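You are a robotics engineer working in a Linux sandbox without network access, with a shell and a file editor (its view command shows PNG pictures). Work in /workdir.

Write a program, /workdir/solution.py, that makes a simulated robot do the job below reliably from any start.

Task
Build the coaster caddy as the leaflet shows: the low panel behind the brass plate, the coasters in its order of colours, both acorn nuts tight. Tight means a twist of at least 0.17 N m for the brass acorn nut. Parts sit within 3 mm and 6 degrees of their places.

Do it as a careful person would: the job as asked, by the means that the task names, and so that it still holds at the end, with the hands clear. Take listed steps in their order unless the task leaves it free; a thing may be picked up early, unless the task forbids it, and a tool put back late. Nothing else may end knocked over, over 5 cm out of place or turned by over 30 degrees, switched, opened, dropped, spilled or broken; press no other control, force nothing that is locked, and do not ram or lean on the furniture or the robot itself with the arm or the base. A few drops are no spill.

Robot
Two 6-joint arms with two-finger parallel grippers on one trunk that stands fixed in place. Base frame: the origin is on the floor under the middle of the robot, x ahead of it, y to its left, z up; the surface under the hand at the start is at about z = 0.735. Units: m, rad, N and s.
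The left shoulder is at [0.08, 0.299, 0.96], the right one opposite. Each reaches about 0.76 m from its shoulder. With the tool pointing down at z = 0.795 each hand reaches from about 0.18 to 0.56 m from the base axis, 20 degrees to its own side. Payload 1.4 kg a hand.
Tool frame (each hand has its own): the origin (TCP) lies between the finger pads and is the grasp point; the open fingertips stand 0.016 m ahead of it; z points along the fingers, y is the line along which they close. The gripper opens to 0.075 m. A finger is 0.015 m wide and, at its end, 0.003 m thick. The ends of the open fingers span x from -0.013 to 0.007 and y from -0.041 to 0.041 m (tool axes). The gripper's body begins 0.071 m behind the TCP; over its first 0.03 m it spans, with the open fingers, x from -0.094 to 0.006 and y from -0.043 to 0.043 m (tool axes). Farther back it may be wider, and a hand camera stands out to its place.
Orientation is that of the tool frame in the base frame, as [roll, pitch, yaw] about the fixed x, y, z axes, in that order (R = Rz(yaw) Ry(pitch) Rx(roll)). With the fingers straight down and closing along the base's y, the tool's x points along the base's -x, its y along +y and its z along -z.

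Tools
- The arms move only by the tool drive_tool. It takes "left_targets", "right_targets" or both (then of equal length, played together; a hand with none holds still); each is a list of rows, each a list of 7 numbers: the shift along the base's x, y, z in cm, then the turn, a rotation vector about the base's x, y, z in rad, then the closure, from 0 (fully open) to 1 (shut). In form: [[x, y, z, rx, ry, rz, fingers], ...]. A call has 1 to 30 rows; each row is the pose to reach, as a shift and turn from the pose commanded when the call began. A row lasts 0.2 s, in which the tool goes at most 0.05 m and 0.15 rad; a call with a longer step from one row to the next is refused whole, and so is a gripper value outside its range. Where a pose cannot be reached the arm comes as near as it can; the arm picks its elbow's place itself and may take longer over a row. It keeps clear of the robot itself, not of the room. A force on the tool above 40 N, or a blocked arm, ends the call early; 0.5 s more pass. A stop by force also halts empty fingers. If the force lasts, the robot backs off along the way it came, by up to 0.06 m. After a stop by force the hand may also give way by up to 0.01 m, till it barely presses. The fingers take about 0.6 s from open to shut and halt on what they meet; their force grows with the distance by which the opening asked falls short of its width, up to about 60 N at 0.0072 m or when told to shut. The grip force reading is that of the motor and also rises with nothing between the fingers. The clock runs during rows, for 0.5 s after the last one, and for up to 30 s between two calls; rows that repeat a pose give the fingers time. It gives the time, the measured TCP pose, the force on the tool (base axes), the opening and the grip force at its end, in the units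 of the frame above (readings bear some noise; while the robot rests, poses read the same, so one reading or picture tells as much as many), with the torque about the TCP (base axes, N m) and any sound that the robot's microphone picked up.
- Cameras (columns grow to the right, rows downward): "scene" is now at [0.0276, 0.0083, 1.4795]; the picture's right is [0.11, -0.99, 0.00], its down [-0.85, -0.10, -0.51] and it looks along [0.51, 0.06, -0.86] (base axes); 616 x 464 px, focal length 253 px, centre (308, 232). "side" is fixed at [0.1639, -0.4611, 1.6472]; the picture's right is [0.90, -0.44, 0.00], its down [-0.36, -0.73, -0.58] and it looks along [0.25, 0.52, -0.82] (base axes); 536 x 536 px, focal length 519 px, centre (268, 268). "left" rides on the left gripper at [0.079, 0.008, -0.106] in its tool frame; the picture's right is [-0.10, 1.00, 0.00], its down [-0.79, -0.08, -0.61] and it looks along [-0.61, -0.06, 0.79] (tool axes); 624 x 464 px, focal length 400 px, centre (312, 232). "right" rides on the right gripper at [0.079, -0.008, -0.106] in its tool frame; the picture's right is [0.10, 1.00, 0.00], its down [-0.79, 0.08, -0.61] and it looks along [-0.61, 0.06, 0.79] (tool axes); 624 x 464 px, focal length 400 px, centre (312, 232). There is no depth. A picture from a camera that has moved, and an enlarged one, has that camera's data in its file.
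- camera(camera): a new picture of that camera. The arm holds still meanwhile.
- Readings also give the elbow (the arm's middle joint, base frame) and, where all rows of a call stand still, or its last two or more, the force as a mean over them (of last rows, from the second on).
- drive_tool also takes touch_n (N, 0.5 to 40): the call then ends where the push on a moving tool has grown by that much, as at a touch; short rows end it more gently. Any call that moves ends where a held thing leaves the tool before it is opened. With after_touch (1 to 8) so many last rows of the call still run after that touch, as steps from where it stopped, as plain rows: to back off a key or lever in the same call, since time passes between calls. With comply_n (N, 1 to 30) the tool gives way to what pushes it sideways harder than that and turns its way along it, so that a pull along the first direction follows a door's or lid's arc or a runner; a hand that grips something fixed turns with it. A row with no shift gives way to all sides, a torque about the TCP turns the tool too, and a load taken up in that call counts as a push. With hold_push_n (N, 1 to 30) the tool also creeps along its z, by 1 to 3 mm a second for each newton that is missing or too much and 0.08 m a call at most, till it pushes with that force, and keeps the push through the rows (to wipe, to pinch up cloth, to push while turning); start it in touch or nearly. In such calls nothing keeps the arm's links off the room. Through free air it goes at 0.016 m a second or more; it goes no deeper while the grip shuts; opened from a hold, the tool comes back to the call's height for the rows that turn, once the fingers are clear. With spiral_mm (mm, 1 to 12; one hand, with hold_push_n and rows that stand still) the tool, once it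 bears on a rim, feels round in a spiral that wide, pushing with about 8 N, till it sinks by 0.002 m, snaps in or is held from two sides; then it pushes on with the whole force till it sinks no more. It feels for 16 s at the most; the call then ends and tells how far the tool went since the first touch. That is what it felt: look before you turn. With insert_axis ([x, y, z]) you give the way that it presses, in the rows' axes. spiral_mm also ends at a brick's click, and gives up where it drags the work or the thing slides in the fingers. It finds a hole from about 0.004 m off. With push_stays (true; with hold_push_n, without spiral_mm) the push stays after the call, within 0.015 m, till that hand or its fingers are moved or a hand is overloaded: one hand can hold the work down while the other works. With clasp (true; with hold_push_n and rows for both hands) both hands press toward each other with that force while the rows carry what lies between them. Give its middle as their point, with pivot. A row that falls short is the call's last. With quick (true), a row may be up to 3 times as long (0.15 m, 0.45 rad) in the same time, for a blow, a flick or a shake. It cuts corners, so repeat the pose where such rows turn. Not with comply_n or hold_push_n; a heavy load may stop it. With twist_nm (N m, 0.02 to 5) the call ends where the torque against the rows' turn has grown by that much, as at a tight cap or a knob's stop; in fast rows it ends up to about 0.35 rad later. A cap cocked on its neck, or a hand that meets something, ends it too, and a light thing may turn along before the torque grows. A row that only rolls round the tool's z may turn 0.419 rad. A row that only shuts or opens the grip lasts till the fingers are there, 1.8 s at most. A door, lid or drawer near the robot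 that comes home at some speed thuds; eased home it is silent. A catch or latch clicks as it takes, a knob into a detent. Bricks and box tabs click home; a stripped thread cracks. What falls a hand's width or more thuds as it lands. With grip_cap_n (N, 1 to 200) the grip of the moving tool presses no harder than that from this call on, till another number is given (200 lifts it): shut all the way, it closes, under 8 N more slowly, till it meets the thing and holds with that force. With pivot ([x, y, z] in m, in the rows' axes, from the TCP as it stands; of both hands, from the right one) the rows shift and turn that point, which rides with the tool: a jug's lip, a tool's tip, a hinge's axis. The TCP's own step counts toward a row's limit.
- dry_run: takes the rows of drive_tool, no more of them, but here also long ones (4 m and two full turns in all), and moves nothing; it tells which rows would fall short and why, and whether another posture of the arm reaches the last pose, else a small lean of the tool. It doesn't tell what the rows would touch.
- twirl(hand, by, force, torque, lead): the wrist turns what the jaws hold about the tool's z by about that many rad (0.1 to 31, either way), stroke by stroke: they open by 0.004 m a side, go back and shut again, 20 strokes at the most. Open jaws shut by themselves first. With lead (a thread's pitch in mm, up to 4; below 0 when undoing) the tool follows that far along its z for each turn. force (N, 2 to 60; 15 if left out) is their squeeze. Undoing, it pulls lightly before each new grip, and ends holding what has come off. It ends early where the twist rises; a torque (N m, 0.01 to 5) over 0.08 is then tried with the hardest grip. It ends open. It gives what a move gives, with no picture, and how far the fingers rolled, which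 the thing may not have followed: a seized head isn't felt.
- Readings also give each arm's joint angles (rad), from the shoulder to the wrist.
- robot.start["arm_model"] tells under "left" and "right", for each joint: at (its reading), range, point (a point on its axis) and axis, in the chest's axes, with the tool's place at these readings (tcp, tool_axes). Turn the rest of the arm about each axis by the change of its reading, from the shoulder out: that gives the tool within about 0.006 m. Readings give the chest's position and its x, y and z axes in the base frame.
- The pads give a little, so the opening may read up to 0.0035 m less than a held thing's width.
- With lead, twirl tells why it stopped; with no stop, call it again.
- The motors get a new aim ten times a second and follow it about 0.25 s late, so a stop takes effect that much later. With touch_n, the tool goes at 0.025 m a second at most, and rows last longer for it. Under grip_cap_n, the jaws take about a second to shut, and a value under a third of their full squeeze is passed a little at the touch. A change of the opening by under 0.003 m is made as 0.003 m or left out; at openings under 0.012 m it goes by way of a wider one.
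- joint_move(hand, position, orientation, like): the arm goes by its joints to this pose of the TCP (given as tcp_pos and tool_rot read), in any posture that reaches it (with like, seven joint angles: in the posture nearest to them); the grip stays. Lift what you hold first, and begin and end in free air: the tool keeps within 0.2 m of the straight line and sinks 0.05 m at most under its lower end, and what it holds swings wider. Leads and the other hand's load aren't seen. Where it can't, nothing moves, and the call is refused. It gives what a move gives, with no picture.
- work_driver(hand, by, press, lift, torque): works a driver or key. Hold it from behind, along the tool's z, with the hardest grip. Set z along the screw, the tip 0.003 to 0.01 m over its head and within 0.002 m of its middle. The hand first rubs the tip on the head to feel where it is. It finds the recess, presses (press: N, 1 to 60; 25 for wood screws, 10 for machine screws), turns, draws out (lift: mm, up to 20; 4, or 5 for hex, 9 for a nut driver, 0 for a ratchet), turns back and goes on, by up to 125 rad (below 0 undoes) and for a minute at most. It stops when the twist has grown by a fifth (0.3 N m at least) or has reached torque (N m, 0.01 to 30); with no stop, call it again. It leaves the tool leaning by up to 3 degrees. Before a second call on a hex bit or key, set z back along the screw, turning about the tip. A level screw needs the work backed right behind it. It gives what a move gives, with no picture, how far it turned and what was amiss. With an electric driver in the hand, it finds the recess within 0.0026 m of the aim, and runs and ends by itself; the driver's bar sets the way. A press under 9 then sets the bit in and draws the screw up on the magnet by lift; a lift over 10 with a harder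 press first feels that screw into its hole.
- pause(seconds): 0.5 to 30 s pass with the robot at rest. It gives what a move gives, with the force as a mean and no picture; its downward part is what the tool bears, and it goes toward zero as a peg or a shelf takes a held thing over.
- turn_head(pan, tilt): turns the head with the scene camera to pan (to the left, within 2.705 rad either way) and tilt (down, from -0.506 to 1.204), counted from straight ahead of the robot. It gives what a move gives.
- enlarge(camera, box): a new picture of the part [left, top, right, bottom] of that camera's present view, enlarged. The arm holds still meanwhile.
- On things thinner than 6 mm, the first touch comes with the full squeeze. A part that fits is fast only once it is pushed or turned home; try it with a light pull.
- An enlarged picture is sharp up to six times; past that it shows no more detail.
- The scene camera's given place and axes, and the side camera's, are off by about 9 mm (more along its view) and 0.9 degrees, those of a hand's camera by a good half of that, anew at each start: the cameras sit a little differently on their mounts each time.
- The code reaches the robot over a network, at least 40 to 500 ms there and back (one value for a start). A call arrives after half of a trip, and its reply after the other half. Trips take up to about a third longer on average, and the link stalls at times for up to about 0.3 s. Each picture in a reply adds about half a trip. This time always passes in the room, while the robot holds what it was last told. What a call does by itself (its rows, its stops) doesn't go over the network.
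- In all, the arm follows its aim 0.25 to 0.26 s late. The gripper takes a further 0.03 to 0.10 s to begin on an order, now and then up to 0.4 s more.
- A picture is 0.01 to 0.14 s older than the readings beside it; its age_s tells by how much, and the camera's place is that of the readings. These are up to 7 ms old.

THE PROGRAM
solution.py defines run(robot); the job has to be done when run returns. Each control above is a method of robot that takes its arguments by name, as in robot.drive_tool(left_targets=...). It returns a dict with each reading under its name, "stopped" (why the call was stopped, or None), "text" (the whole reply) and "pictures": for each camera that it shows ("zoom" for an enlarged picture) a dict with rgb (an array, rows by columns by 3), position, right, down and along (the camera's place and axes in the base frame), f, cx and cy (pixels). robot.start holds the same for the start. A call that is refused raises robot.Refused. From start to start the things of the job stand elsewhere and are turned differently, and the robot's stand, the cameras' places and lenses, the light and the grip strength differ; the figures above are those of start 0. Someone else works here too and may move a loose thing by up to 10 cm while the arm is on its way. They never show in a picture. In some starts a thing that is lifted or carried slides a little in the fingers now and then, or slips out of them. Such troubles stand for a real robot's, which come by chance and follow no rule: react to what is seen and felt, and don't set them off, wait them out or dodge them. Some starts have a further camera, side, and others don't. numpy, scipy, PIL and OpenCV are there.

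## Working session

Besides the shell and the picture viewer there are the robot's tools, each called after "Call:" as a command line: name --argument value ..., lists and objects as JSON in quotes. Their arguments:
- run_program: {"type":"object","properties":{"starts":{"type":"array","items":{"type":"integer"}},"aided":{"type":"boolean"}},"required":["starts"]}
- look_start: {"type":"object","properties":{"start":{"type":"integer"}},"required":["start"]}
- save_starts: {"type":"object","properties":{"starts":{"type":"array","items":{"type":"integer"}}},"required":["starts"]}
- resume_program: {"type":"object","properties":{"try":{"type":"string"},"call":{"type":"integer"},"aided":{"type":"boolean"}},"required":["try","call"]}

Start 0 reads:
time: 0.0
left_tcp_pos: [0.363, 0.2844, 0.9658]
left_tool_rot: [3.139, 0.003, 3.14]
left_wrist_force: [-0.2, -0.3, -0.5]
left_ft_torque: [-0.03, 0.02, 0.0]
left_finger_gap: 0.075
left_finger_force: 0.2
left_joint angles: [0.047, 0.286, 0.0, 1.553, 1.3, 1.574, 0.044]
left_elbow: [0.1541, 0.2959, 1.2129]
right_tcp_pos: [0.2878, -0.4186, 0.9653]
right_tool_rot: [-3.133, 0.0, 3.138]
right_wrist_force: [0.8, 0.1, -0.5]
right_ft_torque: [-0.02, 0.0, -0.01]
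right_finger_gap: 0.075
right_finger_force: 0.0
right_joint angles: [-0.407, 0.093, 0.0, 1.787, 1.258, 1.58, -0.403]
right_elbow: [0.1011, -0.318, 1.2231]
chest position: [0.0, -0.0001, 0.9602]
chest axes: [[1.0, 0.0, 0.0], [0.0, 1.0, 0.0], [0.0, 0.0, 1.0]]
head pan, tilt: [0.112, 1.033]
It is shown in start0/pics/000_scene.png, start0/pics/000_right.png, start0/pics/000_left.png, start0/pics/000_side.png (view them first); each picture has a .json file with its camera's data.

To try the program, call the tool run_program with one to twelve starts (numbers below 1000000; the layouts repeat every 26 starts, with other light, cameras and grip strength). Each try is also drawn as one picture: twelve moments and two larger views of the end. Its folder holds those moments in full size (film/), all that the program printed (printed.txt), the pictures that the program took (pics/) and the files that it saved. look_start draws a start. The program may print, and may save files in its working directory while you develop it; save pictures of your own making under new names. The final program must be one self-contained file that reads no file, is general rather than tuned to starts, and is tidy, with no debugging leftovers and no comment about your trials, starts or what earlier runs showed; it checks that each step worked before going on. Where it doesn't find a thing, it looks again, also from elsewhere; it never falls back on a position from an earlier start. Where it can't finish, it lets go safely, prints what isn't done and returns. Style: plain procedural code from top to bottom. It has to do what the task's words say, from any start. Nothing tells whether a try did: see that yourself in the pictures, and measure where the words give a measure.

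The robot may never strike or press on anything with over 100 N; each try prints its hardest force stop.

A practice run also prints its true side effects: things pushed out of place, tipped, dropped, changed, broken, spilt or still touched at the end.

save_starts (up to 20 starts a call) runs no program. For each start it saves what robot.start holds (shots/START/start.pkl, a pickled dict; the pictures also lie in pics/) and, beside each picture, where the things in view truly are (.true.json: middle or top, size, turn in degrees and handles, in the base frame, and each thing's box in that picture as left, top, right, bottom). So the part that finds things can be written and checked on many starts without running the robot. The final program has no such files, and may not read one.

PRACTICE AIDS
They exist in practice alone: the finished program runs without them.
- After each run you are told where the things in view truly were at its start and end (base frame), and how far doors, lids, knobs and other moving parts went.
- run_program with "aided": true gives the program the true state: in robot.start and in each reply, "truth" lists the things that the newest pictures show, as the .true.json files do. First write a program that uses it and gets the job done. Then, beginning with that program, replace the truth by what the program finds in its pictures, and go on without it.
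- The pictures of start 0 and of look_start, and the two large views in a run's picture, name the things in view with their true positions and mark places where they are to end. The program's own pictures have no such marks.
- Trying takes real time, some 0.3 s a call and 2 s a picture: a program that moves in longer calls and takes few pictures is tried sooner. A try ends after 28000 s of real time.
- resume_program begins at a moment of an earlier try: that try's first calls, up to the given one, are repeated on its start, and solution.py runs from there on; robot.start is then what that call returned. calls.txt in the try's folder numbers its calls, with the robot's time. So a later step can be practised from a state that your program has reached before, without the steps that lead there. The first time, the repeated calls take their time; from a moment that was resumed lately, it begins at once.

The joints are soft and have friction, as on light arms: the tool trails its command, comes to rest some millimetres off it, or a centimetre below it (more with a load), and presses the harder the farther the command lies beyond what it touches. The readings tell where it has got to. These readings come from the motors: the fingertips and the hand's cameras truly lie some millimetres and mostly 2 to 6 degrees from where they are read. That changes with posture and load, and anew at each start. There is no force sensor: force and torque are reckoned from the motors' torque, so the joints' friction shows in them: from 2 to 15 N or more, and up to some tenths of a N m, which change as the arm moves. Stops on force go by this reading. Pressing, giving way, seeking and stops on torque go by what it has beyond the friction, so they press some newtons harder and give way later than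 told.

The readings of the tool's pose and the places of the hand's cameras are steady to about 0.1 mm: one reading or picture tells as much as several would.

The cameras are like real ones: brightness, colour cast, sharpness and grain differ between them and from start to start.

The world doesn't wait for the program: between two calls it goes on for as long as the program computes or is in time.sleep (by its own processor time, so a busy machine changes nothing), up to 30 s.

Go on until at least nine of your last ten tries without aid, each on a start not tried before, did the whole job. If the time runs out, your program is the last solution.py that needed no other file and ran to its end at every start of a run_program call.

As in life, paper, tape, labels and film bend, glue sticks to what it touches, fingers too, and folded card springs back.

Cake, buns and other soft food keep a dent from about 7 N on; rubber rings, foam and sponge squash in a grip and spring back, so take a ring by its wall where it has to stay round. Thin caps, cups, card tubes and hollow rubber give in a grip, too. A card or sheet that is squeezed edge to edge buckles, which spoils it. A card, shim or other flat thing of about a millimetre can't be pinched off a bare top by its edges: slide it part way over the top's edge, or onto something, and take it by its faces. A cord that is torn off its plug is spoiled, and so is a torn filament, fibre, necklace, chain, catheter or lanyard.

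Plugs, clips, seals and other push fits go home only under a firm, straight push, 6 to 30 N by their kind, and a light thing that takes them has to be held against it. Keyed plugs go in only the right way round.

```bash
cd /workdir; ls -laR . | head -60; cat start0/pics/*.json; nproc; free -g; python3 -V
```

```text
.:
total 16
drwxr-xr-x  4 agent agent 4096 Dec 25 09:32 .
drwxr-xr-x 22 root  root  4096 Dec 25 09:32 ..
drwxr-xr-x  2 agent agent 4096 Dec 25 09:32 pics
drwxr-xr-x  3 agent agent 4096 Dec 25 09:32 start0

./pics:
total 8
drwxr-xr-x 2 agent agent 4096 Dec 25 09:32 .
drwxr-xr-x 4 agent agent 4096 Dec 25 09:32 ..

./start0:
total 12
drwxr-xr-x 3 agent agent 4096 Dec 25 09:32 .
drwxr-xr-x 4 agent agent 4096 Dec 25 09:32 ..
drwxr-xr-x 2 agent agent 4096 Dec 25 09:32 pics

./start0/pics:
total 1732
drwxr-xr-x 2 agent agent   4096 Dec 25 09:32 .
drwxr-xr-x 3 agent agent   4096 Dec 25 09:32 ..
-rw-r--r-- 1 agent agent    199 Jan  1  1970 000_left.json
-rw-r--r-- 1 agent agent 447388 Jan  1  1970 000_left.png
-rw-r--r-- 1 agent agent    199 Jan  1  1970 000_right.json
-rw-r--r-- 1 agent agent 382806 Jan  1  1970 000_right.png
-rw-r--r-- 1 agent agent    198 Jan  1  1970 000_scene.json
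-rw-r--r-- 1 agent agent 419364 Jan  1  1970 000_scene.png
-rw-r--r-- 1 agent agent    199 Jan  1  1970 000_side.json
-rw-r--r-- 1 agent agent 489344 Jan  1  1970 000_side.png
{"position": [0.2839, 0.2923, 1.0712], "right": [0.1014, 0.9948, 0.0027], "down": [0.7835, -0.0815, 0.6161], "along": [0.6131, -0.0604, -0.7877], "f": 399.8, "cx": 312.0, "cy": 232.0, "age_s": 0.068}{"position": [0.2085, -0.4256, 1.072], "right": [-0.0926, 0.9956, -0.0096], "down": [0.7866, 0.0791, 0.6125], "along": [0.6106, 0.0491, -0.7905], "f": 399.8, "cx": 312.0, "cy": 232.0, "age_s": 0.094}{"position": [0.0276, 0.0083, 1.4795], "right": [0.1118, -0.9937, 0.0], "down": [-0.8538, -0.0961, -0.5117], "along": [0.5085, 0.0572, -0.8592], "f": 252.7, "cx": 308.0, "cy": 232.0, "age_s": 0.081}{"position": [0.1639, -0.4611, 1.6472], "right": [0.8991, -0.4378, 0.0], "down": [-0.3575, -0.7342, -0.5772], "along": [0.2527, 0.5189, -0.8166], "f": 519.1, "cx": 268.0, "cy": 268.0, "age_s": 0.097}2
               total        used        free      shared  buff/cache   available
Mem:               3           0           3           0           0           3
Swap:              0           0           0
Python 3.13.15
```

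View /workdir/start0/pics/000_scene.png

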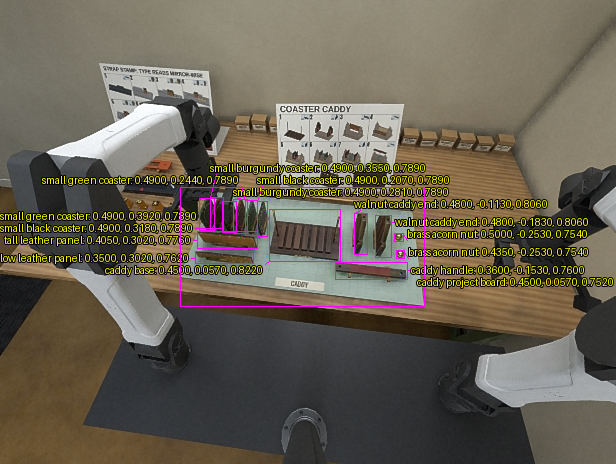

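View /workdir/start0/pics/000_side.png

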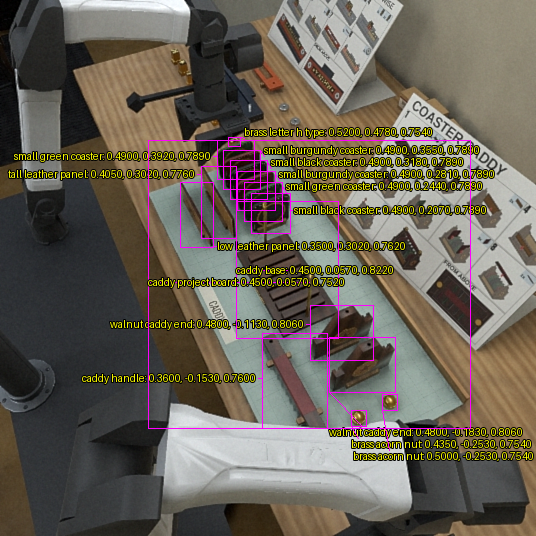

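View /workdir/start0/pics/000_left.png

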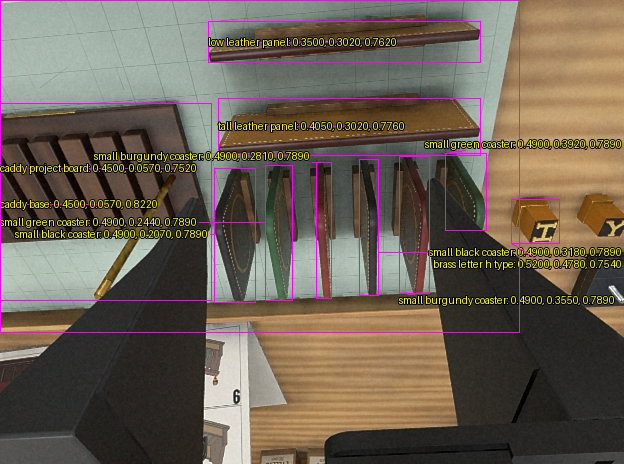

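View /workdir/start0/pics/000_right.png

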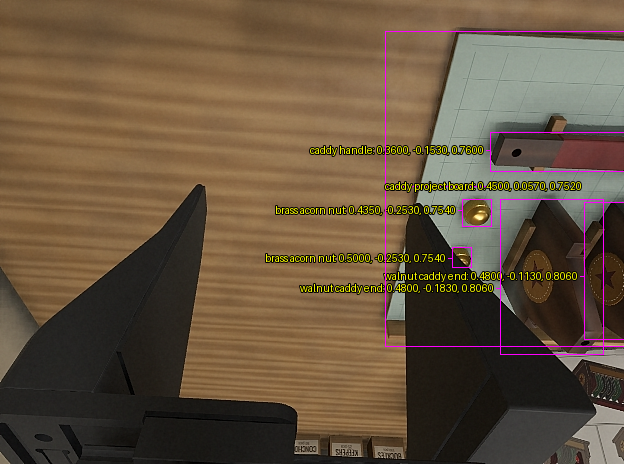

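Call:
save_starts --starts '[0,1,2,3,4,5,6,7,8,9,10,11,12,13,14,15,16,17,18,19]'

```text
shots/0: start.pkl, pics/000_scene.true.json, pics/000_right.true.json, pics/000_left.true.json, pics/000_side.true.json
shots/1: start.pkl, pics/000_scene.true.json, pics/000_right.true.json, pics/000_left.true.json, pics/000_side.true.json
shots/2: start.pkl, pics/000_scene.true.json, pics/000_right.true.json, pics/000_left.true.json, pics/000_side.true.json
shots/3: start.pkl, pics/000_scene.true.json, pics/000_right.true.json, pics/000_left.true.json, pics/000_side.true.json
shots/4: start.pkl, pics/000_scene.true.json, pics/000_right.true.json, pics/000_left.true.json, pics/000_side.true.json
shots/5: start.pkl, pics/000_scene.true.json, pics/000_right.true.json, pics/000_left.true.json, pics/000_side.true.json
shots/6: start.pkl, pics/000_scene.true.json, pics/000_right.true.json, pics/000_left.true.json, pics/000_side.true.json
shots/7: start.pkl, pics/000_scene.true.json, pics/000_right.true.json, pics/000_left.true.json, pics/000_side.true.json
shots/8: start.pkl, pics/000_scene.true.json, pics/000_right.true.json, pics/000_left.true.json, pics/000_side.true.json
shots/9: start.pkl, pics/000_scene.true.json, pics/000_right.true.json, pics/000_left.true.json, pics/000_side.true.json
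shots/10: start.pkl, pics/000_scene.true.json, pics/000_right.true.json, pics/000_left.true.json, pics/000_side.true.json
shots/11: start.pkl, pics/000_scene.true.json, pics/000_right.true.json, pics/000_left.true.json, pics/000_side.true.json
shots/12: start.pkl, pics/000_scene.true.json, pics/000_right.true.json, pics/000_left.true.json, pics/000_side.true.json
shots/13: start.pkl, pics/000_scene.true.json, pics/000_right.true.json, pics/000_left.true.json, pics/000_side.true.json
shots/14: start.pkl, pics/000_scene.true.json, pics/000_right.true.json, pics/000_left.true.json, pics/000_side.true.json
shots/15: start.pkl, pics/000_scene.true.json, pics/000_right.true.json, pics/000_left.true.json, pics/000_side.true.json
shots/16: start.pkl, pics/000_scene.true.json, pics/000_right.true.json, pics/000_left.true.json, pics/000_side.true.json
shots/17: start.pkl, pics/000_scene.true.json, pics/000_right.true.json, pics/000_left.true.json, pics/000_side.true.json
shots/18: start.pkl, pics/000_scene.true.json, pics/000_right.true.json, pics/000_left.true.json, pics/000_side.true.json
shots/19: start.pkl, pics/000_scene.true.json, pics/000_right.true.json, pics/000_left.true.json, pics/000_side.true.json
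```

Call:
save_starts --starts '[20,21,22,23,24,25,26,27,28,29,30,31,32,33,34,35,36,37,38,39]'

```text
shots/20: start.pkl, pics/000_scene.true.json, pics/000_right.true.json, pics/000_left.true.json, pics/000_side.true.json
shots/21: start.pkl, pics/000_scene.true.json, pics/000_right.true.json, pics/000_left.true.json, pics/000_side.true.json
shots/22: start.pkl, pics/000_scene.true.json, pics/000_right.true.json, pics/000_left.true.json, pics/000_side.true.json
shots/23: start.pkl, pics/000_scene.true.json, pics/000_right.true.json, pics/000_left.true.json, pics/000_side.true.json
shots/24: start.pkl, pics/000_scene.true.json, pics/000_right.true.json, pics/000_left.true.json, pics/000_side.true.json
shots/25: start.pkl, pics/000_scene.true.json, pics/000_right.true.json, pics/000_left.true.json, pics/000_side.true.json
shots/26: start.pkl, pics/000_scene.true.json, pics/000_right.true.json, pics/000_left.true.json, pics/000_side.true.json
shots/27: start.pkl, pics/000_scene.true.json, pics/000_right.true.json, pics/000_left.true.json, pics/000_side.true.json
shots/28: start.pkl, pics/000_scene.true.json, pics/000_right.true.json, pics/000_left.true.json, pics/000_side.true.json
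shots/29: start.pkl, pics/000_scene.true.json, pics/000_right.true.json, pics/000_left.true.json, pics/000_side.true.json
shots/30: start.pkl, pics/000_scene.true.json, pics/000_right.true.json, pics/000_left.true.json, pics/000_side.true.json
shots/31: start.pkl, pics/000_scene.true.json, pics/000_right.true.json, pics/000_left.true.json, pics/000_side.true.json
shots/32: start.pkl, pics/000_scene.true.json, pics/000_right.true.json, pics/000_left.true.json, pics/000_side.true.json
shots/33: start.pkl, pics/000_scene.true.json, pics/000_right.true.json, pics/000_left.true.json, pics/000_side.true.json
shots/34: start.pkl, pics/000_scene.true.json, pics/000_right.true.json, pics/000_left.true.json, pics/000_side.true.json
shots/35: start.pkl, pics/000_scene.true.json, pics/000_right.true.json, pics/000_left.true.json, pics/000_side.true.json
shots/36: start.pkl, pics/000_scene.true.json, pics/000_right.true.json, pics/000_left.true.json, pics/000_side.true.json
shots/37: start.pkl, pics/000_scene.true.json, pics/000_right.true.json, pics/000_left.true.json, pics/000_side.true.json
shots/38: start.pkl, pics/000_scene.true.json, pics/000_right.true.json, pics/000_left.true.json, pics/000_side.true.json
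shots/39: start.pkl, pics/000_scene.true.json, pics/000_right.true.json, pics/000_left.true.json, pics/000_side.true.json
```

```bash
cd /workdir; ls -R shots/0 shots/1; cat shots/0/pics/000_scene.true.json; python3 -c "
import pickle
s=pickle.load(open('shots/0/start.pkl','rb'))
for k,v in s.items():
    if k=='pictures':
        for c,p in v.items(): print(c,{a:(b.shape if hasattr(b,'shape') else b) for a,b in p.items()})
    else: print(k,':',v)
"; pip list 2>/dev/null
```

```text
shots/0:
pics
start.pkl

shots/0/pics:
000_left.json
000_left.png
000_left.true.json
000_right.json
000_right.png
000_right.true.json
000_scene.json
000_scene.png
000_scene.true.json
000_side.json
000_side.png
000_side.true.json

shots/1:
pics
start.pkl

shots/1/pics:
000_left.json
000_left.png
000_left.true.json
000_right.json
000_right.png
000_right.true.json
000_scene.json
000_scene.png
000_scene.true.json
000_side.json
000_side.png
000_side.true.json
{"time_s": 0.0, "things": [{"name": "walnut caddy end", "centre": [0.48, -0.113, 0.806], "size": [0.016, 0.12, 0.125], "yaw": 90.0, "tilt": 0, "foot_top_z": [0.744, 0.869], "box": [354, 213, 367, 254]}, {"name": "walnut caddy end", "centre": [0.48, -0.183, 0.806], "size": [0.016, 0.12, 0.125], "yaw": 90.0, "tilt": 0, "foot_top_z": [0.744, 0.869], "box": [375, 215, 391, 257]}, {"name": "tall leather panel", "centre": [0.405, 0.302, 0.776], "size": [0.179, 0.006, 0.064], "yaw": -90.0, "tilt": 0, "foot_top_z": [0.744, 0.808], "box": [197, 231, 257, 248]}, {"name": "low leather panel", "centre": [0.35, 0.302, 0.762], "size": [0.179, 0.006, 0.036], "yaw": -90.0, "tilt": 0, "foot_top_z": [0.744, 0.78], "box": [195, 251, 253, 263]}, {"name": "small burgundy coaster", "centre": [0.49, 0.281, 0.789], "size": [0.006, 0.09, 0.09], "yaw": -90.0, "tilt":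 0, "foot_top_z": [0.744, 0.834], "box": [233, 199, 247, 233]}, {"name": "small green coaster", "centre": [0.49, 0.392, 0.789], "size": [0.006, 0.09, 0.09], "yaw": -90.0, "tilt": 0, "foot_top_z": [0.744, 0.834], "box": [199, 198, 214, 230]}, {"name": "small black coaster", "centre": [0.49, 0.207, 0.789], "size": [0.006, 0.09, 0.09], "yaw": -90.0, "tilt": 0, "foot_top_z": [0.744, 0.834], "box": [257, 201, 267, 236]}, {"name": "small black coaster", "centre": [0.49, 0.318, 0.789], "size": [0.006, 0.09, 0.09], "yaw": -90.0, "tilt": 0, "foot_top_z": [0.744, 0.834], "box": [222, 201, 236, 232]}, {"name": "small green coaster", "centre": [0.49, 0.244, 0.789], "size": [0.006, 0.09, 0.09], "yaw": -90.0, "tilt": 0, "foot_top_z": [0.744, 0.834], "box": [245, 200, 257, 235]}, {"name": "small burgundy coaster", "centre": [0.49, 0.355, 0.789], "size": [0.006, 0.09, 0.09], "yaw": -90.0, "tilt": 0, "foot_top_z": [0.744, 0.834], "box": [210, 197, 223, 231]}, {"name": "caddy handle", "centre": [0.36, -0.153, 0.76], "size": [0.216, 0.026, 0.012], "yaw": -90.0, "tilt": 0, "foot_top_z": [0.754, 0.766], "box": [335, 262, 407, 279]}, {"name": "brass acorn nut", "centre": [0.435, -0.253, 0.754], "size": [0.025, 0.025, 0.02], "yaw": -90.0, "tilt": 0, "foot_top_z": [0.744, 0.764], "box": [396, 250, 404, 258]}, {"name": "brass acorn nut", "centre": [0.5, -0.253, 0.754], "size": [0.025, 0.025, 0.02], "yaw": -90.0, "tilt": 0, "foot_top_z": [0.744, 0.764], "box": [394, 233, 403, 241]}, {"name": "caddy base", "centre": [0.45, 0.057, 0.822], "size": [0.224, 0.124, 0.157], "yaw": -90.0, "tilt": 0, "foot_top_z": [0.744, 0.901], "box": [269, 209, 340, 261]}, {"name": "brass letter h type", "centre": [0.52, 0.478, 0.754], "size": [0.024, 0.026, 0.038], "yaw": 0.0, "tilt": 0, "foot_top_z": [0.735, 0.773]},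 {"name": "caddy project board", "centre": [0.45, 0.057, 0.752], "size": [0.74, 0.35, 0.035], "yaw": -90.0, "tilt": 0, "foot_top_z": [0.735, 0.77], "box": [180, 187, 424, 306]}]}stopped : None
text : time: 0.0
left_tcp_pos: [0.363, 0.2844, 0.9658]
left_tool_rot: [3.139, 0.003, 3.14]
left_wrist_force: [-0.2, -0.3, -0.5]
left_ft_torque: [-0.03, 0.02, 0.0]
left_finger_gap: 0.075
left_finger_force: 0.2
left_joint angles: [0.047, 0.286, 0.0, 1.553, 1.3, 1.574, 0.044]
left_elbow: [0.1541, 0.2959, 1.2129]
right_tcp_pos: [0.2878, -0.4186, 0.9653]
right_tool_rot: [-3.133, 0.0, 3.138]
right_wrist_force: [0.8, 0.1, -0.5]
right_ft_torque: [-0.02, 0.0, -0.01]
right_finger_gap: 0.075
right_finger_force: 0.0
right_joint angles: [-0.407, 0.093, 0.0, 1.787, 1.258, 1.58, -0.403]
right_elbow: [0.1011, -0.318, 1.2231]
chest position: [0.0, -0.0001, 0.9602]
chest axes: [[1.0, 0.0, 0.0], [0.0, 1.0, 0.0], [0.0, 0.0, 1.0]]
head pan, tilt: [0.112, 1.033]
time : 0.0
left_tcp_pos : [0.363, 0.2844, 0.9658]
left_tool_rot : [3.139, 0.003, 3.14]
left_wrist_force : [-0.2, -0.3, -0.5]
left_ft_torque : [-0.03, 0.02, 0.0]
left_finger_gap : 0.075
left_finger_force : 0.2
left_joint angles : [0.047, 0.286, 0.0, 1.553, 1.3, 1.574, 0.044]
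left_elbow : [0.1541, 0.2959, 1.2129]
right_tcp_pos : [0.2878, -0.4186, 0.9653]
right_tool_rot : [-3.133, 0.0, 3.138]
right_wrist_force : [0.8, 0.1, -0.5]
right_ft_torque : [-0.02, 0.0, -0.01]
right_finger_gap : 0.075
right_finger_force : 0.0
right_joint angles : [-0.407, 0.093, 0.0, 1.787, 1.258, 1.58, -0.403]
right_elbow : [0.1011, -0.318, 1.2231]
chest position : [0.0, -0.0001, 0.9602]
chest axes : [[1.0, 0.0, 0.0], [0.0, 1.0, 0.0], [0.0, 0.0, 1.0]]
head pan, tilt : [0.112, 1.033]
scene {'position': (3,), 'right': (3,), 'down': (3,), 'along': (3,), 'f': 252.7, 'cx': 308.0, 'cy': 232.0, 'age_s': 0.081, 'rgb': (464, 616, 3)}
right {'position': (3,), 'right': (3,), 'down': (3,), 'along': (3,), 'f': 399.8, 'cx': 312.0, 'cy': 232.0, 'age_s': 0.094, 'rgb': (464, 624, 3)}
left {'position': (3,), 'right': (3,), 'down': (3,), 'along': (3,), 'f': 399.8, 'cx': 312.0, 'cy': 232.0, 'age_s': 0.068, 'rgb': (464, 624, 3)}
side {'position': (3,), 'right': (3,), 'down': (3,), 'along': (3,), 'f': 519.1, 'cx': 268.0, 'cy': 268.0, 'age_s': 0.097, 'rgb': (536, 536, 3)}
arm_model : {'left': {'at': [0.04677, 0.28623, 0.0, 1.55264, 1.29992, 1.57394, 0.04451], 'range': [[-2.58309, 3.01942], [-1.53589, 2.05949], [0.0, 0.0], [0.03491, 3.05433], [-1.53589, 1.53589], [0.03491, 3.10669], [-2.05949, 2.05949]], 'point': [[0.06, 0.3, -0.0409], [0.08, 0.299, 0.0], [0.08, 0.299, 0.0], [0.1544, 0.2956, 0.2533], [0.4063, 0.2838, 0.2462], [0.446, 0.282, 0.1723], [0.4066, 0.2839, 0.1369]], 'axis': [[0.0, 0.0, -1.0], [0.0467, 0.9989, 0.0], [0.0, 0.0, 0.0], [0.0467, 0.9989, 0.0], [0.0467, 0.9989, 0.0], [0.9989, -0.0467, 0.0028], [-0.003, -0.0031, 1.0]], 'slides': [False, False, False, False, False, False, False], 'tcp': [0.363, 0.2844, 0.0058], 'tool_axes': [[-1.0, 0.0022, -0.003], [0.0022, 1.0, 0.0031], [0.003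, 0.0031, -1.0]]}, 'right': {'at': [-0.40701, 0.09215, 0.0, 1.78739, 1.25891, 1.57935, -0.40369], 'range': [[-2.58309, 3.01942], [-1.53589, 2.05949], [0.0, 0.0], [0.03491, 3.05433], [-1.53589, 1.53589], [0.03491, 3.10669], [-2.05949, 2.05949]], 'point': [[0.06, -0.3, -0.0409], [0.0784, -0.3079, 0.0], [0.0784, -0.3079, 0.0], [0.1007, -0.3175, 0.2629], [0.3318, -0.4171, 0.2456], [0.3683, -0.4329, 0.1717], [0.332, -0.4176, 0.1363]], 'axis': [[0.0, 0.0, 1.0], [0.3959, 0.9183, 0.0], [0.0, 0.0, 0.0], [0.3959, 0.9183, 0.0], [0.3959, 0.9183, 0.0], [-0.9183, 0.3959, -0.0031], [-0.0005, -0.009, -1.0]], 'slides': [False, False, False, False, False, False, False], 'tcp': [0.2879, -0.4186, 0.0053], 'tool_axes': [[-1.0, 0.0033, 0.0005], [0.0033, 1.0, -0.009], [-0.0005, -0.009, -1.0]]}}
```

```bash
cd /workdir; cat > summ.py <<'E'
import json,glob,pickle
for s in range(40):
    th={}
    allt=[]
    for c in ['scene','left','right','side']:
        try: t=json.load(open(f'shots/{s}/pics/000_{c}.true.json'))['things']
        except: continue
        for x in t:
            k=(x['name'],tuple(x['centre']))
            if k not in th: th[k]=x
    st=pickle.load(open(f'shots/{s}/start.pkl','rb'))
    print('==',s,list(st['pictures']),st['left_tcp_pos'],st['right_tcp_pos'],st['chest position'],st['head pan, tilt'])
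    if s<4 or s==26:
      for k,x in sorted(th.items()):
        print('   ',x['name'],x['centre'],x['size'],x['yaw'],x['tilt'],{a:b for a,b in x.items() if a not in('name','centre','size','yaw','tilt','box','foot_top_z')})
    else:
      for k,x in sorted(th.items()):
        if x['name'] in('caddy base','caddy handle'): print('   ',x['name'],x['centre'],x['size'],x['yaw'])
E
python3 summ.py; python3 -c "import numpy,scipy,cv2,PIL;print(numpy.__version__,scipy.__version__,cv2.__version__,PIL.__version__)"; python3 -c "import matplotlib"; python3 -c "import mujoco"; which gcc g++ cc
```

```text
== 0 ['scene', 'right', 'left', 'side'] [0.363, 0.2844, 0.9658] [0.2878, -0.4186, 0.9653] [0.0, -0.0001, 0.9602] [0.112, 1.033]
    brass acorn nut [0.435, -0.253, 0.754] [0.025, 0.025, 0.02] -90.0 0 {}
    brass acorn nut [0.5, -0.253, 0.754] [0.025, 0.025, 0.02] -90.0 0 {}
    brass letter h type [0.52, 0.478, 0.754] [0.024, 0.026, 0.038] 0.0 0 {}
    caddy base [0.45, 0.057, 0.822] [0.224, 0.124, 0.157] -90.0 0 {}
    caddy handle [0.36, -0.153, 0.76] [0.216, 0.026, 0.012] -90.0 0 {}
    caddy project board [0.45, 0.057, 0.752] [0.74, 0.35, 0.035] -90.0 0 {}
    low leather panel [0.35, 0.302, 0.762] [0.179, 0.006, 0.036] -90.0 0 {}
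    small black coaster [0.49, 0.207, 0.789] [0.006, 0.09, 0.09] -90.0 0 {}
    small black coaster [0.49, 0.318, 0.789] [0.006, 0.09, 0.09] -90.0 0 {}
    small burgundy coaster [0.49, 0.281, 0.789] [0.006, 0.09, 0.09] -90.0 0 {}
    small burgundy coaster [0.49, 0.355, 0.789] [0.006, 0.09, 0.09] -90.0 0 {}
    small green coaster [0.49, 0.244, 0.789] [0.006, 0.09, 0.09] -90.0 0 {}
    small green coaster [0.49, 0.392, 0.789] [0.006, 0.09, 0.09] -90.0 0 {}
    tall leather panel [0.405, 0.302, 0.776] [0.179, 0.006, 0.064] -90.0 0 {}
    walnut caddy end [0.48, -0.183, 0.806] [0.016, 0.12, 0.125] 90.0 0 {}
    walnut caddy end [0.48, -0.113, 0.806] [0.016, 0.12, 0.125] 90.0 0 {}
== 1 ['scene', 'right', 'left', 'side'] [0.2254, 0.4995, 0.9657] [0.2896, -0.4198, 0.9988] [-0.0001, 0.0001, 0.96] [0.206, 1.079]
    brass acorn nut [0.439, -0.239, 0.754] [0.025, 0.025, 0.02] 111.0 0 {}
    brass acorn nut [0.5, -0.253, 0.754] [0.025, 0.025, 0.02] -90.0 0 {}
    brass letter h type [0.52, 0.478, 0.754] [0.024, 0.026, 0.038] 0.0 0 {}
    brass letter y type [0.52, 0.538, 0.754] [0.02, 0.026, 0.038] 87.0 0 {}
    brass star type [0.52, 0.597, 0.754] [0.023, 0.026, 0.038] -86.0 0 {}
    caddy handle [0.36, -0.153, 0.76] [0.216, 0.026, 0.012] -90.0 0 {}
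    low leather panel [0.35, 0.302, 0.762] [0.179, 0.006, 0.036] -90.0 0 {}
    small black coaster [0.49, 0.207, 0.789] [0.006, 0.09, 0.09] -90.0 0 {}
    small black coaster [0.49, 0.318, 0.789] [0.006, 0.09, 0.09] -90.0 0 {}
    small burgundy coaster [0.49, 0.281, 0.789] [0.006, 0.09, 0.09] -90.0 0 {}
    small burgundy coaster [0.49, 0.355, 0.789] [0.006, 0.09, 0.09] -90.0 0 {}
    small green coaster [0.49, 0.244, 0.789] [0.006, 0.09, 0.09] -90.0 0 {}
    small green coaster [0.49, 0.392, 0.789] [0.006, 0.09, 0.09] -90.0 0 {}
    tall leather panel [0.405, 0.302, 0.776] [0.179, 0.006, 0.064] -90.0 0 {}
    walnut caddy end [0.48, -0.183, 0.806] [0.016, 0.12, 0.125] 90.0 0 {}
    walnut caddy end [0.48, -0.113, 0.806] [0.016, 0.12, 0.125] 90.0 0 {}
== 2 ['scene', 'right', 'left', 'side'] [0.2637, 0.4628, 0.9659] [0.3071, -0.1306, 0.9919] [0.0001, -0.0, 0.96] [-0.038, 0.967]
    brass acorn nut [0.473, -0.358, 0.754] [0.025, 0.025, 0.02] 165.0 0 {}
    brass acorn nut [0.55, -0.353, 0.754] [0.025, 0.025, 0.02] -90.0 0 {}
    brass letter y type [0.57, 0.438, 0.754] [0.02, 0.026, 0.038] 87.0 0 {}
    caddy base [0.5, -0.043, 0.822] [0.224, 0.124, 0.157] -90.0 0 {}
    caddy handle [0.41, -0.253, 0.76] [0.216, 0.026, 0.012] -90.0 0 {}
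    caddy project board [0.5, -0.043, 0.752] [0.74, 0.35, 0.035] -90.0 0 {}
    low leather panel [0.4, 0.202, 0.762] [0.179, 0.006, 0.036] -90.0 0 {}
    small black coaster [0.54, 0.107, 0.789] [0.006, 0.09, 0.09] -90.0 0 {}
    small black coaster [0.54, 0.218, 0.789] [0.006, 0.09, 0.09] -90.0 0 {}
    small burgundy coaster [0.54, 0.181, 0.789] [0.006, 0.09, 0.09] -90.0 0 {}
    small burgundy coaster [0.54, 0.255, 0.789] [0.006, 0.09, 0.09] -90.0 0 {}
    small green coaster [0.54, 0.144, 0.789] [0.006, 0.09, 0.09] -90.0 0 {}
    small green coaster [0.54, 0.292, 0.789] [0.006, 0.09, 0.09] -90.0 0 {}
    tall leather panel [0.455, 0.202, 0.776] [0.179, 0.006, 0.064] -90.0 0 {}
    walnut caddy end [0.53, -0.283, 0.806] [0.016, 0.12, 0.125] 90.0 0 {}
    walnut caddy end [0.53, -0.213, 0.806] [0.016, 0.12, 0.125] 90.0 0 {}
== 3 ['scene', 'right', 'left', 'side'] [0.2621, 0.4572, 1.0047] [0.315, -0.1108, 0.9662] [-0.0, -0.0001, 0.96] [-0.066, 0.923]
    brass acorn nut [0.485, -0.353, 0.754] [0.025, 0.025, 0.02] -90.0 0 {}
    brass acorn nut [0.55, -0.353, 0.754] [0.025, 0.025, 0.02] -90.0 0 {}
    brass letter y type [0.57, 0.438, 0.754] [0.02, 0.026, 0.038] 87.0 0 {}
    caddy base [0.5, -0.043, 0.822] [0.224, 0.124, 0.157] -90.0 0 {}
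    caddy handle [0.41, -0.253, 0.76] [0.216, 0.026, 0.012] -90.0 0 {}
    caddy project board [0.5, -0.043, 0.752] [0.74, 0.35, 0.035] -90.0 0 {}
    low leather panel [0.4, 0.202, 0.762] [0.179, 0.006, 0.036] -90.0 0 {}
    small black coaster [0.54, 0.107, 0.789] [0.006, 0.09, 0.09] -90.0 0 {}
    small black coaster [0.54, 0.218, 0.789] [0.006, 0.09, 0.09] -90.0 0 {}
    small burgundy coaster [0.54, 0.181, 0.789] [0.006, 0.09, 0.09] -90.0 0 {}
    small burgundy coaster [0.54, 0.255, 0.789] [0.006, 0.09, 0.09] -90.0 0 {}
    small green coaster [0.54, 0.144, 0.789] [0.006, 0.09, 0.09] -90.0 0 {}
    small green coaster [0.54, 0.292, 0.789] [0.006, 0.09, 0.09] -90.0 0 {}
    tall leather panel [0.455, 0.202, 0.776] [0.179, 0.006, 0.064] -90.0 0 {}
    walnut caddy end [0.53, -0.283, 0.806] [0.016, 0.12, 0.125] 90.0 0 {}
    walnut caddy end [0.53, -0.213, 0.806] [0.016, 0.12, 0.125] 90.0 0 {}
== 4 ['scene', 'right', 'left', 'side'] [0.2764, 0.4371, 0.964] [0.3417, -0.1976, 0.966] [-0.0, 0.0001, 0.9601] [-0.237, 0.812]
    caddy base [0.5, -0.093, 0.822] [0.224, 0.124, 0.157] -90.0
    caddy handle [0.41, -0.303, 0.76] [0.216, 0.026, 0.012] -90.0
== 5 ['scene', 'right', 'left', 'side'] [0.2625, 0.4589, 0.9646] [0.3025, -0.1414, 0.9659] [-0.0001, -0.0001, 0.9601] [-0.209, 0.935]
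    caddy base [0.5, -0.043, 0.822] [0.224, 0.124, 0.157] -90.0
    caddy handle [0.41, -0.253, 0.76] [0.216, 0.026, 0.012] -90.0
== 6 ['scene', 'right', 'left', 'side'] [0.2614, 0.4578, 0.9852] [0.3182, -0.1024, 0.9661] [-0.0002, 0.0002, 0.9602] [-0.035, 0.972]
    caddy base [0.5, -0.043, 0.822] [0.224, 0.124, 0.157] -90.0
    caddy handle [0.41, -0.253, 0.76] [0.216, 0.026, 0.012] -90.0
== 7 ['scene', 'right', 'left', 'side'] [0.2622, 0.4585, 0.964] [0.3139, -0.115, 0.9663] [0.0001, 0.0001, 0.9599] [-0.037, 0.993]
    caddy base [0.5, -0.043, 0.822] [0.224, 0.124, 0.157] -90.0
    caddy handle [0.41, -0.253, 0.76] [0.216, 0.026, 0.012] -90.0
== 8 ['scene', 'right', 'left', 'side'] [0.2635, 0.4591, 0.9649] [0.2593, -0.4685, 0.9654] [-0.0001, -0.0001, 0.9601] [-0.227, 0.967]
    caddy handle [0.41, -0.253, 0.76] [0.216, 0.026, 0.012] -90.0
== 9 ['scene', 'right', 'left', 'side'] [0.2261, 0.5015, 0.9661] [0.2881, -0.4189, 0.9639] [-0.0001, -0.0, 0.9602] [-0.007, 1.143]
    caddy handle [0.36, -0.153, 0.76] [0.216, 0.026, 0.012] -90.0
== 10 ['scene', 'right', 'left', 'side'] [0.2643, 0.4607, 1.0052] [0.3168, -0.1083, 0.9659] [-0.0001, 0.0001, 0.96] [-0.108, 0.981]
    caddy base [0.5, -0.043, 0.822] [0.224, 0.124, 0.157] -90.0
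    caddy handle [0.41, -0.253, 0.76] [0.216, 0.026, 0.012] -90.0
== 11 ['scene', 'right', 'left', 'side'] [0.265, 0.4592, 0.9651] [0.2561, -0.4638, 1.0176] [0.0001, 0.0, 0.9601] [-0.243, 0.953]
    caddy handle [0.41, -0.253, 0.76] [0.216, 0.026, 0.012] -90.0
== 12 ['scene', 'right', 'left', 'side'] [0.2767, 0.4371, 1.0093] [0.3008, -0.1443, 1.0259] [0.0, 0.0, 0.9601] [-0.134, 1.038]
    caddy base [0.5, -0.093, 0.822] [0.224, 0.124, 0.157] -90.0
    caddy handle [0.41, -0.303, 0.76] [0.216, 0.026, 0.012] -90.0
== 13 ['scene', 'right', 'left', 'side'] [0.2634, 0.4593, 0.965] [0.3162, -0.1104, 0.9659] [-0.0001, -0.0001, 0.9599] [0.058, 1.009]
    caddy base [0.5, -0.043, 0.822] [0.224, 0.124, 0.157] -90.0
    caddy handle [0.41, -0.253, 0.76] [0.216, 0.026, 0.012] -90.0
== 14 ['scene', 'right', 'left', 'side'] [0.2629, 0.4591, 0.9654] [0.2596, -0.4688, 0.9659] [-0.0001, -0.0, 0.96] [0.086, 1.115]
    caddy handle [0.41, -0.253, 0.76] [0.216, 0.026, 0.012] -90.0
== 15 ['scene', 'right', 'left', 'side'] [0.2794, 0.441, 0.9868] [0.3359, -0.2084, 0.9659] [0.0001, 0.0, 0.9598] [-0.042, 1.091]
    caddy base [0.5, -0.093, 0.822] [0.224, 0.124, 0.157] -90.0
    caddy handle [0.41, -0.303, 0.76] [0.216, 0.026, 0.012] -90.0
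== 16 ['scene', 'right', 'left', 'side'] [0.2638, 0.4624, 0.9661] [0.3081, -0.1268, 0.9906] [0.0, 0.0001, 0.9601] [-0.192, 0.958]
    caddy base [0.5, -0.043, 0.822] [0.224, 0.124, 0.157] -90.0
    caddy handle [0.41, -0.253, 0.76] [0.216, 0.026, 0.012] -90.0
== 17 ['scene', 'right', 'left', 'side'] [0.2494, 0.4806, 0.966] [0.2707, -0.4445, 0.963] [0.0003, -0.0002, 0.96] [0.126, 0.991]
    caddy handle [0.41, -0.203, 0.76] [0.216, 0.026, 0.012] -90.0
== 18 ['scene', 'right', 'left', 'side'] [0.2637, 0.4586, 0.9652] [0.3111, -0.1209, 0.9875] [0.0001, -0.0, 0.96] [-0.061, 0.867]
    caddy base [0.5, -0.043, 0.822] [0.224, 0.124, 0.157] -90.0
    caddy handle [0.41, -0.253, 0.76] [0.216, 0.026, 0.012] -90.0
== 19 ['scene', 'right', 'left', 'side'] [0.2638, 0.4605, 0.9659] [0.3077, -0.1306, 0.966] [0.0002, -0.0002, 0.96] [0.009, 1.002]
    caddy base [0.5, -0.043, 0.822] [0.224, 0.124, 0.157] -90.0
    caddy handle [0.41, -0.253, 0.76] [0.216, 0.026, 0.012] -90.0
== 20 ['scene', 'right', 'left', 'side'] [0.2255, 0.5008, 0.9657] [0.2626, -0.0764, 0.9925] [0.0002, -0.0001, 0.9601] [-0.026, 0.93]
    caddy base [0.45, 0.057, 0.822] [0.224, 0.124, 0.157] -90.0
    caddy handle [0.36, -0.153, 0.76] [0.216, 0.026, 0.012] -90.0
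== 21 ['scene', 'right', 'left', 'side'] [0.2604, 0.4587, 1.0165] [0.3193, -0.0995, 0.9662] [0.0003, 0.0, 0.9599] [-0.066, 1.03]
    caddy base [0.5, -0.043, 0.822] [0.224, 0.124, 0.157] -90.0
    caddy handle [0.41, -0.253, 0.76] [0.216, 0.026, 0.012] -90.0
== 22 ['scene', 'right', 'left', 'side'] [0.2638, 0.4603, 0.9915] [0.3036, -0.1394, 0.9659] [-0.0, 0.0001, 0.9601] [-0.175, 0.946]
    caddy base [0.5, -0.043, 0.822] [0.224, 0.124, 0.157] -90.0
    caddy handle [0.41, -0.253, 0.76] [0.216, 0.026, 0.012] -90.0
== 23 ['scene', 'right', 'left', 'side'] [0.2624, 0.459, 0.9648] [0.3029, -0.1414, 0.9926] [0.0001, 0.0001, 0.9599] [-0.01, 0.986]
    caddy base [0.5, -0.043, 0.822] [0.224, 0.124, 0.157] -90.0
    caddy handle [0.41, -0.253, 0.76] [0.216, 0.026, 0.012] -90.0
== 24 ['scene', 'right', 'left', 'side'] [0.2889, 0.4167, 0.9635] [0.2802, -0.1812, 1.0279] [-0.0001, -0.0001, 0.9599] [-0.257, 0.99]
    caddy base [0.5, -0.143, 0.822] [0.224, 0.124, 0.157] -90.0
    caddy handle [0.41, -0.353, 0.76] [0.216, 0.026, 0.012] -90.0
== 25 ['scene', 'right', 'left', 'side'] [0.2794, 0.44, 0.9664] [0.345, -0.1918, 0.9662] [-0.0, -0.0, 0.9601] [-0.098, 1.002]
    caddy base [0.5, -0.093, 0.822] [0.224, 0.124, 0.157] -90.0
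    caddy handle [0.41, -0.303, 0.76] [0.216, 0.026, 0.012] -90.0
== 26 ['scene', 'right', 'left', 'side'] [0.2255, 0.5006, 0.9659] [0.3225, -0.0888, 0.9661] [0.0, 0.0002, 0.9599] [0.134, 1.035]
    brass acorn nut [0.435, -0.253, 0.754] [0.025, 0.025, 0.02] -90.0 0 {}
    brass acorn nut [0.5, -0.253, 0.754] [0.025, 0.025, 0.02] -90.0 0 {}
    brass letter h type [0.52, 0.478, 0.754] [0.024, 0.026, 0.038] 0.0 0 {}
    caddy base [0.45, 0.057, 0.822] [0.224, 0.124, 0.157] -90.0 0 {}
    caddy handle [0.36, -0.153, 0.76] [0.216, 0.026, 0.012] -90.0 0 {}
    caddy project board [0.45, 0.057, 0.752] [0.74, 0.35, 0.035] -90.0 0 {}
    low leather panel [0.35, 0.302, 0.762] [0.179, 0.006, 0.036] -90.0 0 {}
    small black coaster [0.49, 0.207, 0.789] [0.006, 0.09, 0.09] -90.0 0 {}
    small black coaster [0.49, 0.318, 0.789] [0.006, 0.09, 0.09] -90.0 0 {}
    small burgundy coaster [0.49, 0.281, 0.789] [0.006, 0.09, 0.09] -90.0 0 {}
    small burgundy coaster [0.49, 0.355, 0.789] [0.006, 0.09, 0.09] -90.0 0 {}
    small green coaster [0.49, 0.244, 0.789] [0.006, 0.09, 0.09] -90.0 0 {}
    small green coaster [0.49, 0.392, 0.789] [0.006, 0.09, 0.09] -90.0 0 {}
    tall leather panel [0.405, 0.302, 0.776] [0.179, 0.006, 0.064] -90.0 0 {}
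    walnut caddy end [0.48, -0.183, 0.806] [0.016, 0.12, 0.125] 90.0 0 {}
    walnut caddy end [0.48, -0.113, 0.806] [0.016, 0.12, 0.125] 90.0 0 {}
== 27 ['scene', 'right', 'left', 'side'] [0.3655, 0.2833, 0.9659] [0.2893, -0.4196, 0.9963] [-0.0001, 0.0002, 0.9601] [0.215, 1.042]
    caddy base [0.45, 0.057, 0.822] [0.224, 0.124, 0.157] -90.0
    caddy handle [0.36, -0.153, 0.76] [0.216, 0.026, 0.012] -90.0
== 28 ['scene', 'right', 'left', 'side'] [0.2624, 0.4578, 1.0217] [0.3119, -0.1218, 0.9658] [0.0, 0.0001, 0.9598] [-0.206, 0.866]
    caddy base [0.5, -0.043, 0.822] [0.224, 0.124, 0.157] -90.0
    caddy handle [0.41, -0.253, 0.76] [0.216, 0.026, 0.012] -90.0
== 29 ['scene', 'right', 'left', 'side'] [0.2619, 0.4568, 1.0127] [0.303, -0.1392, 0.9916] [-0.0, -0.0003, 0.9601] [-0.072, 0.897]
    caddy base [0.5, -0.043, 0.822] [0.224, 0.124, 0.157] -90.0
    caddy handle [0.41, -0.253, 0.76] [0.216, 0.026, 0.012] -90.0
== 30 ['scene', 'right', 'left', 'side'] [0.2777, 0.4397, 0.9652] [0.3411, -0.1987, 0.9659] [-0.0001, 0.0001, 0.96] [-0.302, 1.002]
    caddy base [0.5, -0.093, 0.822] [0.224, 0.124, 0.157] -90.0
    caddy handle [0.41, -0.303, 0.76] [0.216, 0.026, 0.012] -90.0
== 31 ['scene', 'right', 'left', 'side'] [0.2634, 0.4593, 0.9644] [0.3147, -0.1124, 0.9662] [0.0, 0.0001, 0.9601] [-0.223, 1.121]
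    caddy base [0.5, -0.043, 0.822] [0.224, 0.124, 0.157] -90.0
    caddy handle [0.41, -0.253, 0.76] [0.216, 0.026, 0.012] -90.0
== 32 ['scene', 'right', 'left', 'side'] [0.2617, 0.4588, 0.9648] [0.3505, -0.1823, 0.9661] [0.0, -0.0001, 0.96] [0.047, 0.991]
    caddy base [0.5, -0.043, 0.822] [0.224, 0.124, 0.157] -90.0
    caddy handle [0.41, -0.253, 0.76] [0.216, 0.026, 0.012] -90.0
== 33 ['scene', 'right', 'left', 'side'] [0.2622, 0.4585, 0.9641] [0.3142, -0.1134, 0.9662] [-0.0001, 0.0, 0.96] [0.01, 0.869]
    caddy base [0.5, -0.043, 0.822] [0.224, 0.124, 0.157] -90.0
    caddy handle [0.41, -0.253, 0.76] [0.216, 0.026, 0.012] -90.0
== 34 ['scene', 'right', 'left', 'side'] [0.2638, 0.46, 0.9648] [0.3159, -0.1086, 0.966] [-0.0, -0.0, 0.96] [0.112, 0.829]
    caddy base [0.5, -0.043, 0.822] [0.224, 0.124, 0.157] -90.0
    caddy handle [0.41, -0.253, 0.76] [0.216, 0.026, 0.012] -90.0
== 35 ['scene', 'right', 'left', 'side'] [0.226, 0.5007, 0.966] [0.2704, -0.0448, 0.9659] [0.0001, 0.0, 0.9603] [0.077, 0.988]
    caddy base [0.45, 0.057, 0.822] [0.224, 0.124, 0.157] -90.0
    caddy handle [0.36, -0.153, 0.76] [0.216, 0.026, 0.012] -90.0
== 36 ['scene', 'right', 'left', 'side'] [0.2617, 0.4569, 0.9982] [0.2595, -0.4688, 0.9658] [-0.0, 0.0001, 0.9602] [0.162, 0.949]
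    caddy handle [0.41, -0.253, 0.76] [0.216, 0.026, 0.012] -90.0
== 37 ['scene', 'right', 'left', 'side'] [0.2631, 0.4565, 1.0243] [0.258, -0.4665, 0.9645] [0.0002, 0.0001, 0.9599] [-0.209, 0.944]
    caddy handle [0.41, -0.253, 0.76] [0.216, 0.026, 0.012] -90.0
== 38 ['scene', 'right', 'left', 'side'] [0.2786, 0.44, 0.9647] [0.3055, -0.1357, 1.0152] [0.0002, -0.0001, 0.9601] [-0.216, 0.845]
    caddy base [0.5, -0.093, 0.822] [0.224, 0.124, 0.157] -90.0
    caddy handle [0.41, -0.303, 0.76] [0.216, 0.026, 0.012] -90.0
== 39 ['scene', 'right', 'left', 'side'] [0.2644, 0.4605, 0.9984] [0.2999, -0.1462, 1.0196] [0.0, -0.0001, 0.9599] [0.073, 0.822]
    caddy base [0.5, -0.043, 0.822] [0.224, 0.124, 0.157] -90.0
    caddy handle [0.41, -0.253, 0.76] [0.216, 0.026, 0.012] -90.0
2.3.5 1.16.1 4.12.0 12.3.0Traceback (most recent call last):
  File "<string>", line 1, in <module>
    import matplotlib
ModuleNotFoundError: No module named 'matplotlib'
which: no gcc in (/usr/local/sbin:/usr/local/bin:/usr/sbin:/usr/bin:/sbin:/bin)
which: no g++ in (/usr/local/sbin:/usr/local/bin:/usr/sbin:/usr/bin:/sbin:/bin)
which: no cc in (/usr/local/sbin:/usr/local/bin:/usr/sbin:/usr/bin:/sbin:/bin)
```

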